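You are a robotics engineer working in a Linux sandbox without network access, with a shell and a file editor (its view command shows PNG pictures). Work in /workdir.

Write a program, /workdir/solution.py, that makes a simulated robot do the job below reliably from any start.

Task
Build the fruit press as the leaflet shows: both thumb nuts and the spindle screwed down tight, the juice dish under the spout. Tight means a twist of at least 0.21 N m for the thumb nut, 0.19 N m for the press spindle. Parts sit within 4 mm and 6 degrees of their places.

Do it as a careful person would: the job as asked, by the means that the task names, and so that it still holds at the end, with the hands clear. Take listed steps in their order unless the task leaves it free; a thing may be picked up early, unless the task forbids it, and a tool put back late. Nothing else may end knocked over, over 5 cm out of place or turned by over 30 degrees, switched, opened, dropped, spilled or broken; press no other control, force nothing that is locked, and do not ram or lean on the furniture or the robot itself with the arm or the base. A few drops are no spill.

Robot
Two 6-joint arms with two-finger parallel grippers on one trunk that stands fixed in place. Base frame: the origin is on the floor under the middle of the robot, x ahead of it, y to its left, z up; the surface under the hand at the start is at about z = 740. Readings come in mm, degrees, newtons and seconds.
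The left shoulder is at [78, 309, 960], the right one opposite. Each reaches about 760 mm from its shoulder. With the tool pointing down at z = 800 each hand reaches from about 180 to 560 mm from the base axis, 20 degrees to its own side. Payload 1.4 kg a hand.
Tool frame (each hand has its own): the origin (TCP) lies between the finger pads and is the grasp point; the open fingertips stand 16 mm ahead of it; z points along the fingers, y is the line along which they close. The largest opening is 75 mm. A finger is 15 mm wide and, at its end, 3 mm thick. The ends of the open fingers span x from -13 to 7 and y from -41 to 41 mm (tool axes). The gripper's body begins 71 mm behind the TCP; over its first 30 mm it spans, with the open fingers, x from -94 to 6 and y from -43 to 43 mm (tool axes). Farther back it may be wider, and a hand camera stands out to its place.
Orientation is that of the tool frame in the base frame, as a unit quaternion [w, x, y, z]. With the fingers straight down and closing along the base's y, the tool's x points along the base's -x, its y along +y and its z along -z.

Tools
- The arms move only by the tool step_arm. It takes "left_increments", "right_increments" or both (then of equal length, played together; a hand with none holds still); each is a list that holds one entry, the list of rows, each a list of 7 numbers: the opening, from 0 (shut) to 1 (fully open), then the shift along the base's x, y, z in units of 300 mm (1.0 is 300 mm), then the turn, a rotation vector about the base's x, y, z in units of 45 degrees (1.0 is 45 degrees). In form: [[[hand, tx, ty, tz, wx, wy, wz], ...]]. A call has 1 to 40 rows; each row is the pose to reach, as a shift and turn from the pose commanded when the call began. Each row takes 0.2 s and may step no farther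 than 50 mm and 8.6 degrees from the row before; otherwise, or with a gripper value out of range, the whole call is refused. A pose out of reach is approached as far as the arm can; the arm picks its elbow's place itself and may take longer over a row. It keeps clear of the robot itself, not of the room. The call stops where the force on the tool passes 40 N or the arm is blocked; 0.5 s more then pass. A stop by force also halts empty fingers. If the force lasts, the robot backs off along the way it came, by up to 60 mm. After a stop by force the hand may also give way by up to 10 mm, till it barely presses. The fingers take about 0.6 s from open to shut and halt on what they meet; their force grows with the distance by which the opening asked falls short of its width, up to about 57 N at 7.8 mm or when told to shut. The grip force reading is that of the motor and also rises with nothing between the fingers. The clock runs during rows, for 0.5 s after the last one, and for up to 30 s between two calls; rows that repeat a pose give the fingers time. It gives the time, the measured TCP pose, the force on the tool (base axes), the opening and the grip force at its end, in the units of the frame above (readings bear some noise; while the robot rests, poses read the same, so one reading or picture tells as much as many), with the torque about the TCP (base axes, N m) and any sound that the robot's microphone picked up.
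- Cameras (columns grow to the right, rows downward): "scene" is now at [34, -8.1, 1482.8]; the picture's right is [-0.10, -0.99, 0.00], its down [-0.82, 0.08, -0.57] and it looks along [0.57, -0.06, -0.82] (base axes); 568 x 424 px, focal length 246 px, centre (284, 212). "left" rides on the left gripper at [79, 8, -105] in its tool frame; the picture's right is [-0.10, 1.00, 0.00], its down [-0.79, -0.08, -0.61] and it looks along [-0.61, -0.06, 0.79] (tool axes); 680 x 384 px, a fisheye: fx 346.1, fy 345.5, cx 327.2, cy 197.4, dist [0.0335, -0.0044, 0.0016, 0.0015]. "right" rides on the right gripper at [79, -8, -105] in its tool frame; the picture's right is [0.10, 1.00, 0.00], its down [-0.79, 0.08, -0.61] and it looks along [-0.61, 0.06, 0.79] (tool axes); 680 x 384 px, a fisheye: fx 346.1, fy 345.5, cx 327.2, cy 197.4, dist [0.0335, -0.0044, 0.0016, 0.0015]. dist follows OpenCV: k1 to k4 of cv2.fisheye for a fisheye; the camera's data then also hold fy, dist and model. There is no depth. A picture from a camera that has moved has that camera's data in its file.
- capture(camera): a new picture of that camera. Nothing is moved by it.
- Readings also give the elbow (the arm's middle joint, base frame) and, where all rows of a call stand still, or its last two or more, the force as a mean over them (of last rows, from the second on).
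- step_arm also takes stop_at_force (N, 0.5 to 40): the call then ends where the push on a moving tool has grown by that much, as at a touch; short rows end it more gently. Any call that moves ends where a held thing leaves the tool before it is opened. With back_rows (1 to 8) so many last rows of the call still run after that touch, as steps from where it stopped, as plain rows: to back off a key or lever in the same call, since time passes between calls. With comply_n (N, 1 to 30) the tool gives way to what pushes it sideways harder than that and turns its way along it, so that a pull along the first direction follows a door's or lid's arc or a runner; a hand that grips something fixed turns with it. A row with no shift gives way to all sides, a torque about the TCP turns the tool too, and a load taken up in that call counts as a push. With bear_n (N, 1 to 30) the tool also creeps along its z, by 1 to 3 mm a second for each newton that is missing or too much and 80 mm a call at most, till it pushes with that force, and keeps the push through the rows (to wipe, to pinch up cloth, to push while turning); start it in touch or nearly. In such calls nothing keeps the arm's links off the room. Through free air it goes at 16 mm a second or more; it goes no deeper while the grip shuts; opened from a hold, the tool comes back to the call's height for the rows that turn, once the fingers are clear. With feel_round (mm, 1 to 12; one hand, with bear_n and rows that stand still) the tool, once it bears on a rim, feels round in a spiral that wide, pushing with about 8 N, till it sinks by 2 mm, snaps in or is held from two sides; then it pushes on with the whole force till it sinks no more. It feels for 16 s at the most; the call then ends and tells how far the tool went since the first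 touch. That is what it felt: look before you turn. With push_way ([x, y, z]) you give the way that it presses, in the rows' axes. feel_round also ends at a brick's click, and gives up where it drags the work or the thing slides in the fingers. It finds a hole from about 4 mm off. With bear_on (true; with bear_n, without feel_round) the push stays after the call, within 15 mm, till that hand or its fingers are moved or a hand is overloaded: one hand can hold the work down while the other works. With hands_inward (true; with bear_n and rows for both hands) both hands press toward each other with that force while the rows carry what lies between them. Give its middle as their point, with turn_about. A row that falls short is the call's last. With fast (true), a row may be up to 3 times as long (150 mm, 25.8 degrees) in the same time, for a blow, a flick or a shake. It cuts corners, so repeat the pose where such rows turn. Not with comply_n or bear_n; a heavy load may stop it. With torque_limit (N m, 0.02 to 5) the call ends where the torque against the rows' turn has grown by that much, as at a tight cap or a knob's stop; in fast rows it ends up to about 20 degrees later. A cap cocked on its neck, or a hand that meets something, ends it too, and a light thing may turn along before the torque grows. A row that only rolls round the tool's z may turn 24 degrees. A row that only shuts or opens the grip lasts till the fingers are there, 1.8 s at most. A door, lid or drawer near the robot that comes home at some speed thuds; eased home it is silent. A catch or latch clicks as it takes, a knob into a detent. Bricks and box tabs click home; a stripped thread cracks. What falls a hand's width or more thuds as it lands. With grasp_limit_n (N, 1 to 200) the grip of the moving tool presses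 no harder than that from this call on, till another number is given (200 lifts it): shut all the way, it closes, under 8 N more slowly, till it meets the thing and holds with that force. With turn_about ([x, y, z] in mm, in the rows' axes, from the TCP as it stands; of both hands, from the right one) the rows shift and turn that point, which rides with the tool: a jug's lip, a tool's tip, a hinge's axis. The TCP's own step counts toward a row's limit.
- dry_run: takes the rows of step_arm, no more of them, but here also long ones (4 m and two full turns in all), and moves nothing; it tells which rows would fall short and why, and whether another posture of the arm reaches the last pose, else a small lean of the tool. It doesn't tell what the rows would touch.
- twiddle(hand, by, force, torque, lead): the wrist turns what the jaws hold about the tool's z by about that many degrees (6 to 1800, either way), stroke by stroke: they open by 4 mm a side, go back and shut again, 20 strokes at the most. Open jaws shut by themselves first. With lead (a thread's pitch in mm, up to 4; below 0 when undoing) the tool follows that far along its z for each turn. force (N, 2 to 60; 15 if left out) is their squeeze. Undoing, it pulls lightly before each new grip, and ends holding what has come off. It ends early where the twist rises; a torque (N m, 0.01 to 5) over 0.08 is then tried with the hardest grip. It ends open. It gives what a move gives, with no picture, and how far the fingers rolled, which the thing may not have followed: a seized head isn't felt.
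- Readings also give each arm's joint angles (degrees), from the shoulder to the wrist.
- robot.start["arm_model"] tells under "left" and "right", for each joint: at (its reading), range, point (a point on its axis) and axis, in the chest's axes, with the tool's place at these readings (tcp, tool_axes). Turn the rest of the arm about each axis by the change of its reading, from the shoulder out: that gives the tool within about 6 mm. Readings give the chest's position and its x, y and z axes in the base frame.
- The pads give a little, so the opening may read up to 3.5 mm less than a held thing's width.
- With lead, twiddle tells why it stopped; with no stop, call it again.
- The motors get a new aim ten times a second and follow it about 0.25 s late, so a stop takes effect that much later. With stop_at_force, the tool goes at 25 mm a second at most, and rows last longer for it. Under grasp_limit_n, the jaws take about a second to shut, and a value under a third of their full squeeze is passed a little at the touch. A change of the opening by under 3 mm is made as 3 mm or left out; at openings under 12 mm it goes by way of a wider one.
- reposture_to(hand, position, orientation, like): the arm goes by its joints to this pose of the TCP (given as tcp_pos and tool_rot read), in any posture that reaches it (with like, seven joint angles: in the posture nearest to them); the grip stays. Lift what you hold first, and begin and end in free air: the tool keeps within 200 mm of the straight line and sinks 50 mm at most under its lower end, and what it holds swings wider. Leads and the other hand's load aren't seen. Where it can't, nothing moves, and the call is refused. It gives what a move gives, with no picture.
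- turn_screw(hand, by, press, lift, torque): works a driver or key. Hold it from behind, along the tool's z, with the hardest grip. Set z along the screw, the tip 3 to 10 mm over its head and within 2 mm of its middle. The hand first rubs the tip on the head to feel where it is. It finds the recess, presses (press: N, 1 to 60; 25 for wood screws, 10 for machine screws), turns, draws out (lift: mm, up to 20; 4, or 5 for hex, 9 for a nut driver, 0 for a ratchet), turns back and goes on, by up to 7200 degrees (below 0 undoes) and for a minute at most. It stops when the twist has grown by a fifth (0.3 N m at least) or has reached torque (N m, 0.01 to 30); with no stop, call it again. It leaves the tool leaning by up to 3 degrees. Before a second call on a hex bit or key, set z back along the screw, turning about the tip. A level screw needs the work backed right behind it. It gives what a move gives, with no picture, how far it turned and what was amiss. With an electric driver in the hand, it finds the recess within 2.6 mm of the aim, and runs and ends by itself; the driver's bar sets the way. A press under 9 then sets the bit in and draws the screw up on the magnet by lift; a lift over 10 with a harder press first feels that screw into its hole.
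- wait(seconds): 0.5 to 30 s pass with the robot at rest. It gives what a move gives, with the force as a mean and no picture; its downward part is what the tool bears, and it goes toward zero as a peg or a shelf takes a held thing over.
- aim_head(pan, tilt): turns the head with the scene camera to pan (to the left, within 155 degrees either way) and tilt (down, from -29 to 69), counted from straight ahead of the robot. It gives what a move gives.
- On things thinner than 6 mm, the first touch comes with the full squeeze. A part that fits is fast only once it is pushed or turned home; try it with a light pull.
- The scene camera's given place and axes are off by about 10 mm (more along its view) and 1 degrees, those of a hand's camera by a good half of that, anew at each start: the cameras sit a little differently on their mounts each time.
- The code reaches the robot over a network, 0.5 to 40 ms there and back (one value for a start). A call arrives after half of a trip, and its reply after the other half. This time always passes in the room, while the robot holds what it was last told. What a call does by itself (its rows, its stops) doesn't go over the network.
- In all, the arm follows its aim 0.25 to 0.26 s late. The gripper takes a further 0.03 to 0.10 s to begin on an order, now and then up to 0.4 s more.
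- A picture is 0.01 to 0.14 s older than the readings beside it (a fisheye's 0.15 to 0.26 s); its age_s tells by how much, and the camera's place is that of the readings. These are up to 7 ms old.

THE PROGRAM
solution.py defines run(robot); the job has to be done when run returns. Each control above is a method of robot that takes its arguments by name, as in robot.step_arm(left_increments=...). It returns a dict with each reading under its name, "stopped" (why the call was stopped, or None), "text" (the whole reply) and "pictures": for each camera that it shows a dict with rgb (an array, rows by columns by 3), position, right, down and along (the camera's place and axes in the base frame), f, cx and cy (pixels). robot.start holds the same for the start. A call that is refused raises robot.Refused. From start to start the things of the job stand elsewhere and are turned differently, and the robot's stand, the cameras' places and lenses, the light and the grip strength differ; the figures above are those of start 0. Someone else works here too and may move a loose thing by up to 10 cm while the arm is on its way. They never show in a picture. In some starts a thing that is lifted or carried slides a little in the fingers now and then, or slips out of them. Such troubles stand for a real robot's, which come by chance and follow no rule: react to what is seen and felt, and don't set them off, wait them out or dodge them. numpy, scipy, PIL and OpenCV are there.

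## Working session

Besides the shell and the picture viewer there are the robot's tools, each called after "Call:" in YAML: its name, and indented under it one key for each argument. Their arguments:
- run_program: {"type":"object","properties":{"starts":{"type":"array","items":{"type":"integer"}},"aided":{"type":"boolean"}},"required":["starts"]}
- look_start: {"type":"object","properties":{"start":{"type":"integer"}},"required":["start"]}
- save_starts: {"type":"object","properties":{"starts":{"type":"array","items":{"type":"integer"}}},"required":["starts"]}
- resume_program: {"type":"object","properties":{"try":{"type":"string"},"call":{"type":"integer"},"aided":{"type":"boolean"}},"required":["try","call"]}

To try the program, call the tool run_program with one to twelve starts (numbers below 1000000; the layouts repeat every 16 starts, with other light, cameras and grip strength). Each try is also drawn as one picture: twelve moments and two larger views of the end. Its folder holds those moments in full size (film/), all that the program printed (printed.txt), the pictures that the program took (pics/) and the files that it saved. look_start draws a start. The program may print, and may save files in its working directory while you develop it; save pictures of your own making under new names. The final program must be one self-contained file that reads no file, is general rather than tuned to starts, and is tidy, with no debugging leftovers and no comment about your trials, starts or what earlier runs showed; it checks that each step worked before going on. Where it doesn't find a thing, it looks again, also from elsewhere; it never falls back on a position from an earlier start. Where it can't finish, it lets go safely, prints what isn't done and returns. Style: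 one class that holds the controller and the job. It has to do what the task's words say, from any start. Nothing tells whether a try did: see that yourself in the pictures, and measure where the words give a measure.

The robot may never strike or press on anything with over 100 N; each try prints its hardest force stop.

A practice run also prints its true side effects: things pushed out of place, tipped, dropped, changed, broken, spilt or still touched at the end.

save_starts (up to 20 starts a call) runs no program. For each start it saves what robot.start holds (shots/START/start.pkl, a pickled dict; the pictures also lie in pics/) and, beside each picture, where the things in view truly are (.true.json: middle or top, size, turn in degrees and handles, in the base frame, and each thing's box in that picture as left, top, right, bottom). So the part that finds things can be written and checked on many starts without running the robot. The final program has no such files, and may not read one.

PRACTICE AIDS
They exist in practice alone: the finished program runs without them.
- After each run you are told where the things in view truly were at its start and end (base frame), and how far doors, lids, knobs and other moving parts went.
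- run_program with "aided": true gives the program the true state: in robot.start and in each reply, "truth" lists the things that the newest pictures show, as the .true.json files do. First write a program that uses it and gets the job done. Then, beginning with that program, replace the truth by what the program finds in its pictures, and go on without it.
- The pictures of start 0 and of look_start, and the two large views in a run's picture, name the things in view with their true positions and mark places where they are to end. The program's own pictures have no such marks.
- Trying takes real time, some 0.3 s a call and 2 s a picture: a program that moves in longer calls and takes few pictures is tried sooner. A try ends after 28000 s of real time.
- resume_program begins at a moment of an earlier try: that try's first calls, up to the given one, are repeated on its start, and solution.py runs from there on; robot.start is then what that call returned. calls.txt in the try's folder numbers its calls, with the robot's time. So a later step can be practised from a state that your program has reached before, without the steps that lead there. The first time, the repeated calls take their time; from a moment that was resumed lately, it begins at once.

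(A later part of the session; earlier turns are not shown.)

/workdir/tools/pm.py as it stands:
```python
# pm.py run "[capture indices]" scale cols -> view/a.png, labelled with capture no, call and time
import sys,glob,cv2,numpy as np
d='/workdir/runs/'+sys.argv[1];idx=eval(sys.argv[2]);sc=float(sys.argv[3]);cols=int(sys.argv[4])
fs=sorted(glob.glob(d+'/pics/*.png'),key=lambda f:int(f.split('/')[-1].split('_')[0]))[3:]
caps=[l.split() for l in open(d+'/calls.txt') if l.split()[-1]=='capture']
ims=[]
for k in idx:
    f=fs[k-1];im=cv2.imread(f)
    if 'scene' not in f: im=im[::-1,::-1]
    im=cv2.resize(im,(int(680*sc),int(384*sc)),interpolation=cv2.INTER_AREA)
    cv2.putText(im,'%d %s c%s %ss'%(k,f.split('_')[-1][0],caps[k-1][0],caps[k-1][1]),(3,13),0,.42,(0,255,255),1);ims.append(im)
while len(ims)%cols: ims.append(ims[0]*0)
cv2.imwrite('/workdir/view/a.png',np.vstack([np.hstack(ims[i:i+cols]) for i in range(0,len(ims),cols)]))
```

View /workdir/view/ends2.png

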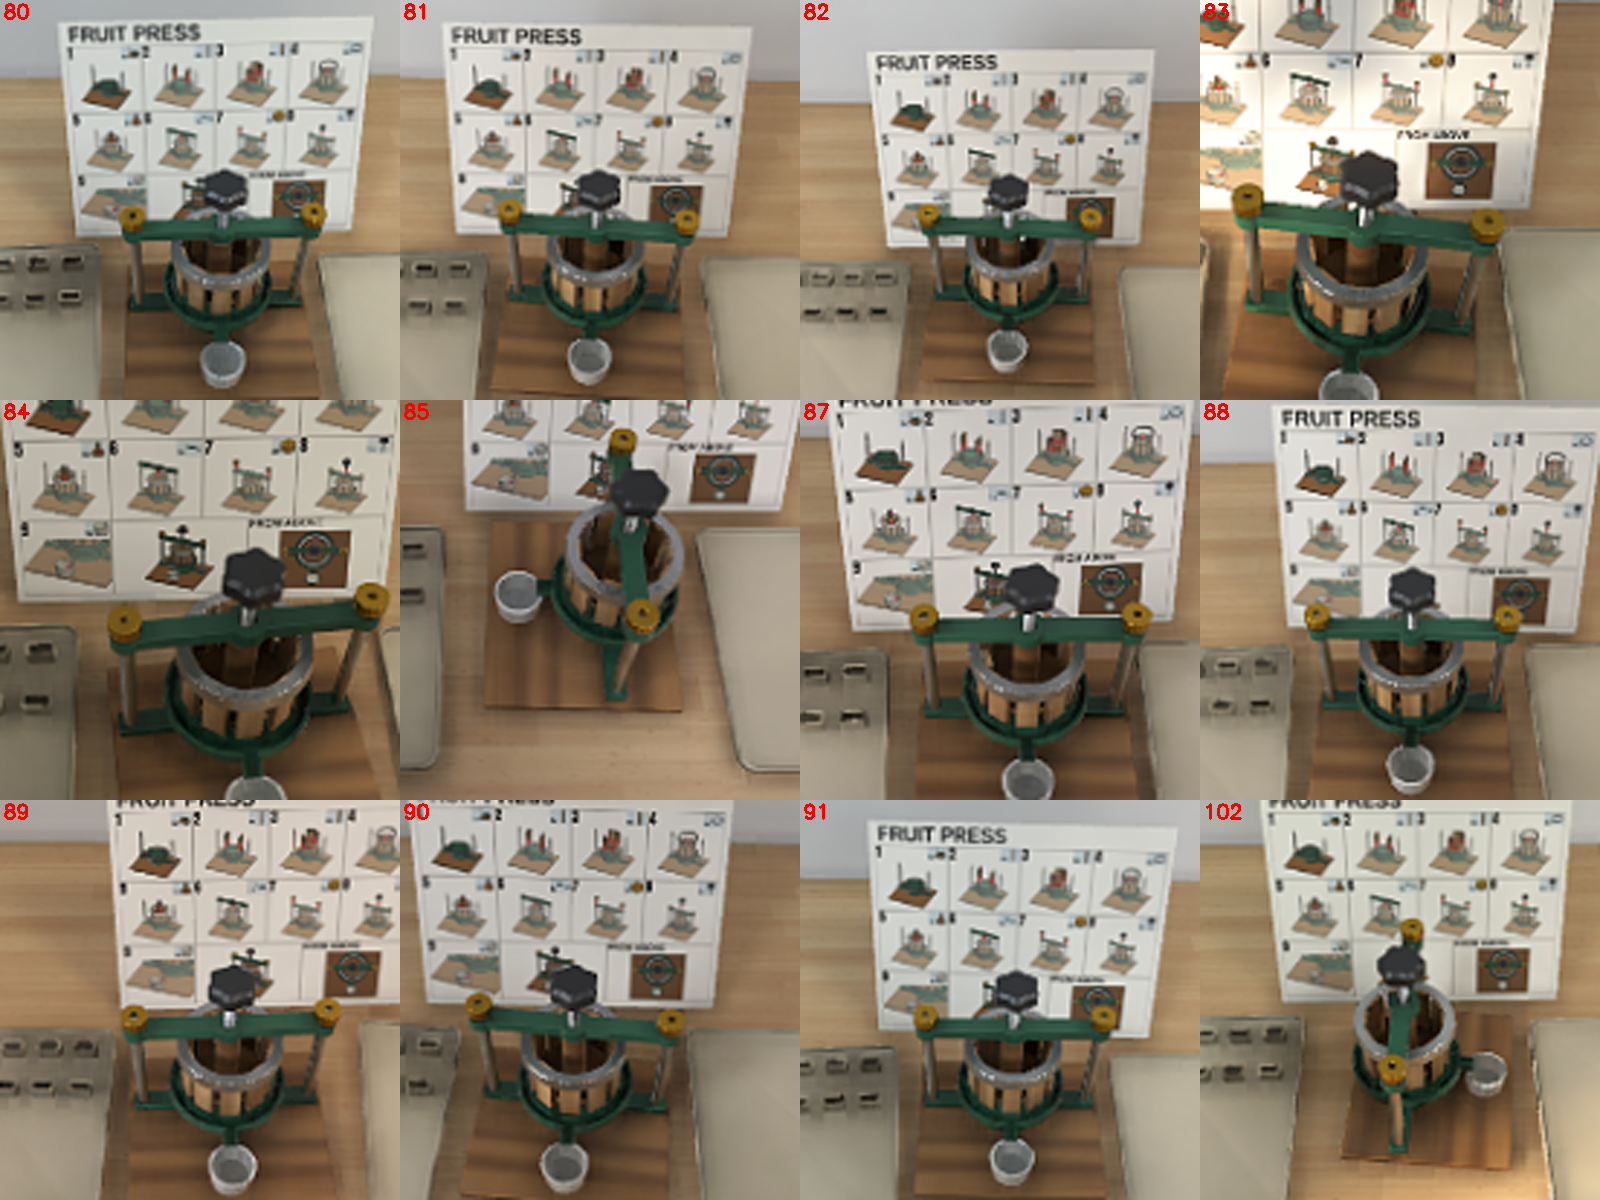

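```bash
cd /workdir && python - <<'E'
for s in (82,83,88,102):
    L=[l.split() for l in open('runs/053_start%d/calls.txt'%s)]
    n=0;run=0;out=[]
    for l in L:
        if l[-1]=='capture':
            if run>20: out.append('screw ends before cap %d (%ss)'%(n+1,l[1]))
            n+=1;run=0
        else: run+=1
    print(s,n,out)
E
python tools/pm.py 053_start82 "range(288,318)" 0.38 6
```

```text
82 330 ['screw ends before cap 252 (1303.3s)', 'screw ends before cap 270 (1596.3s)', 'screw ends before cap 307 (1906.3s)']
83 364 ['screw ends before cap 272 (1262.4s)', 'screw ends before cap 316 (1614.1s)', 'screw ends before cap 339 (1835.4s)']
88 432 ['screw ends before cap 299 (1261.2s)', 'screw ends before cap 343 (1619.9s)', 'screw ends before cap 405 (2003.2s)']
102 425 ['screw ends before cap 266 (1263.4s)', 'screw ends before cap 294 (1557.8s)', 'screw ends before cap 389 (2081.4s)']
```

```bash
cd /workdir && python tools/pm.py 053_start82 "range(271,301)" 0.38 6 && cp view/a.png view/r82.png && python tools/pm.py 053_start102 "range(296,386,3)" 0.38 6 && cp view/a.png view/r102.png && ls -la view/r82.png view/r102.png
```

```text
-rw-r--r-- 1 agent agent 1720657 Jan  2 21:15 view/r102.png
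-rw-r--r-- 1 agent agent 1811912 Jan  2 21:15 view/r82.png
```

View /workdir/view/r82.png

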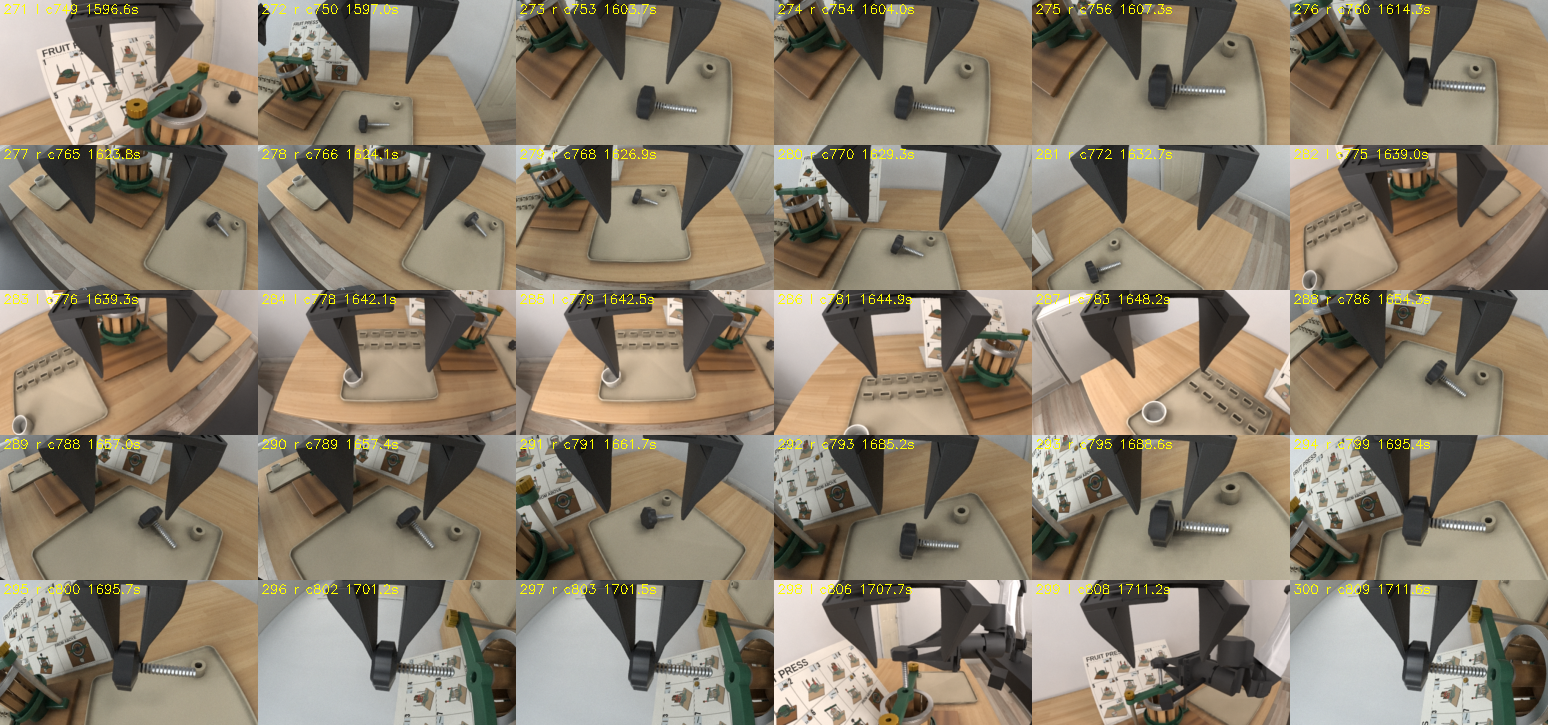

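View /workdir/view/r102.png

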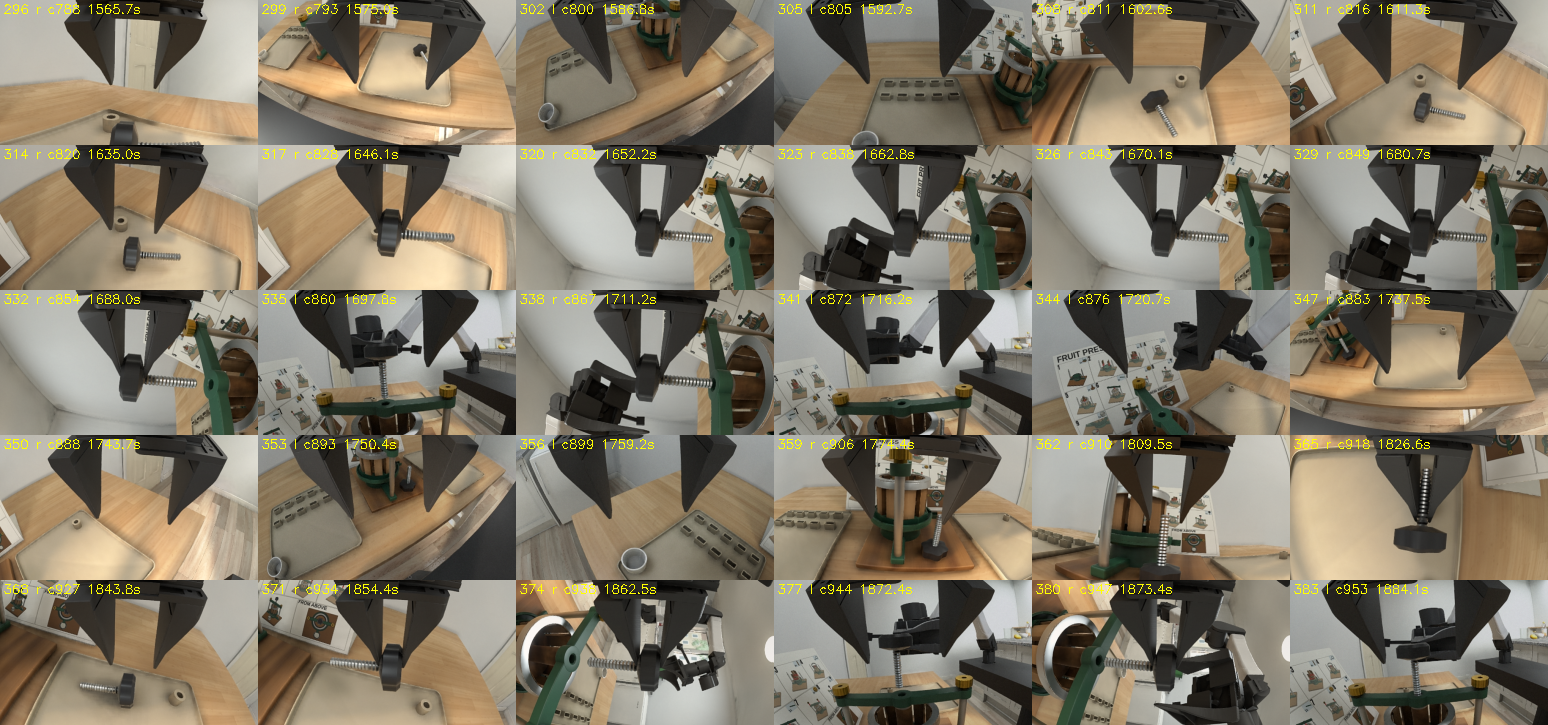

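```bash
cd /workdir && sed -n 860,876p runs/053_start102/calls.txt | tr '\n' ';'; python tools/pm.py 053_start102 "range(335,344)" 0.7 3 && cp view/a.png view/r102.png && python tools/pm.py 053_start83 "range(190,250,2)" 0.38 6 && cp view/a.png view/r83.png && python tools/pm.py 053_start88 "list(range(186,240,3))+list(range(345,393,4))" 0.38 6 && cp view/a.png view/r88.png
```

```text
860 1697.8 s capture;861 1698.3 s capture;862 1698.6 s capture;863 1700.1 s step_arm;864 1703.2 s step_arm;865 1708.8 s step_arm;866 1710.9 s step_arm;867 1711.2 s capture;868 1711.5 s capture;869 1711.9 s capture;870 1713.2 s step_arm;871 1715.9 s step_arm;872 1716.2 s capture;873 1716.5 s capture;874 1716.8 s capture;875 1720.4 s step_arm;876 1720.7 s capture;
```

View /workdir/view/r102.png

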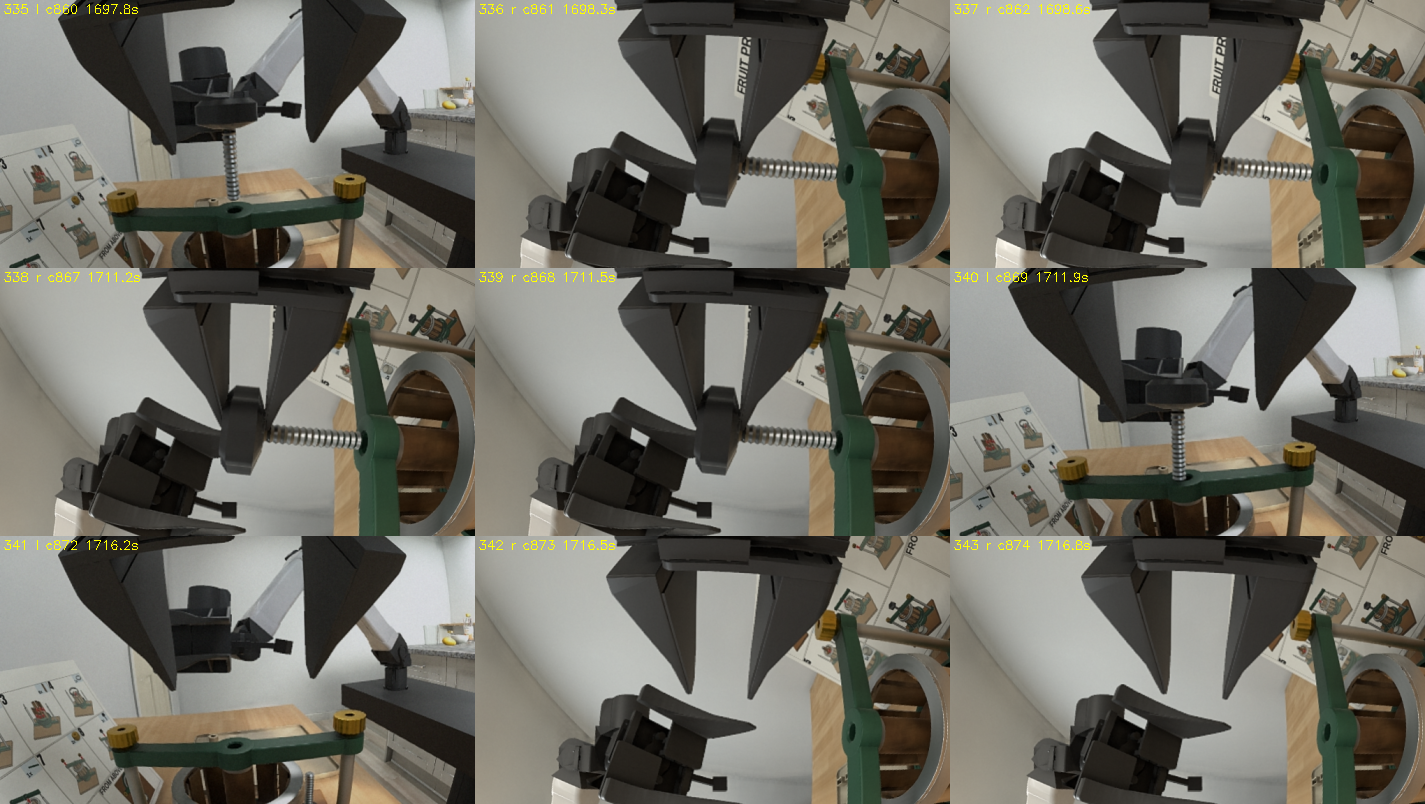

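View /workdir/view/r83.png

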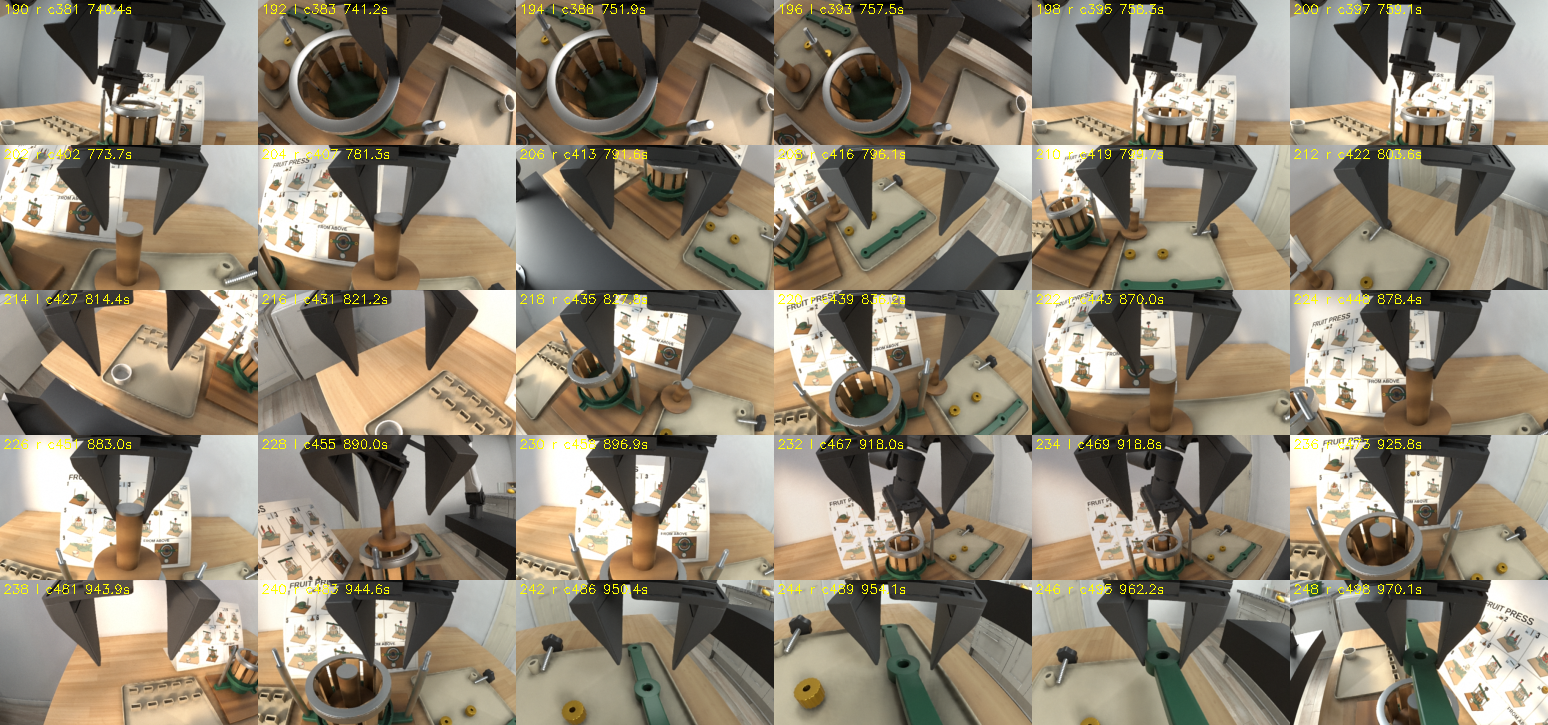

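View /workdir/view/r88.png

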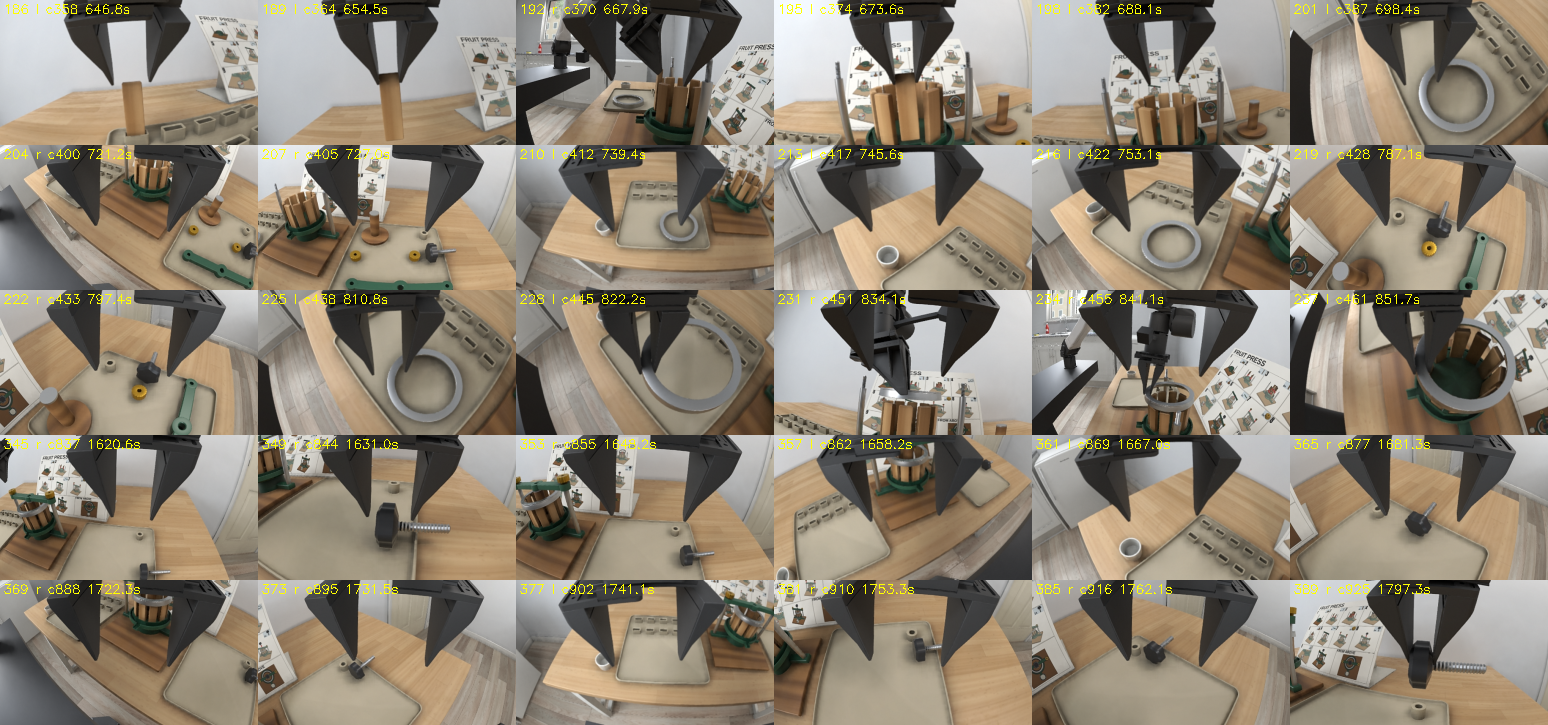

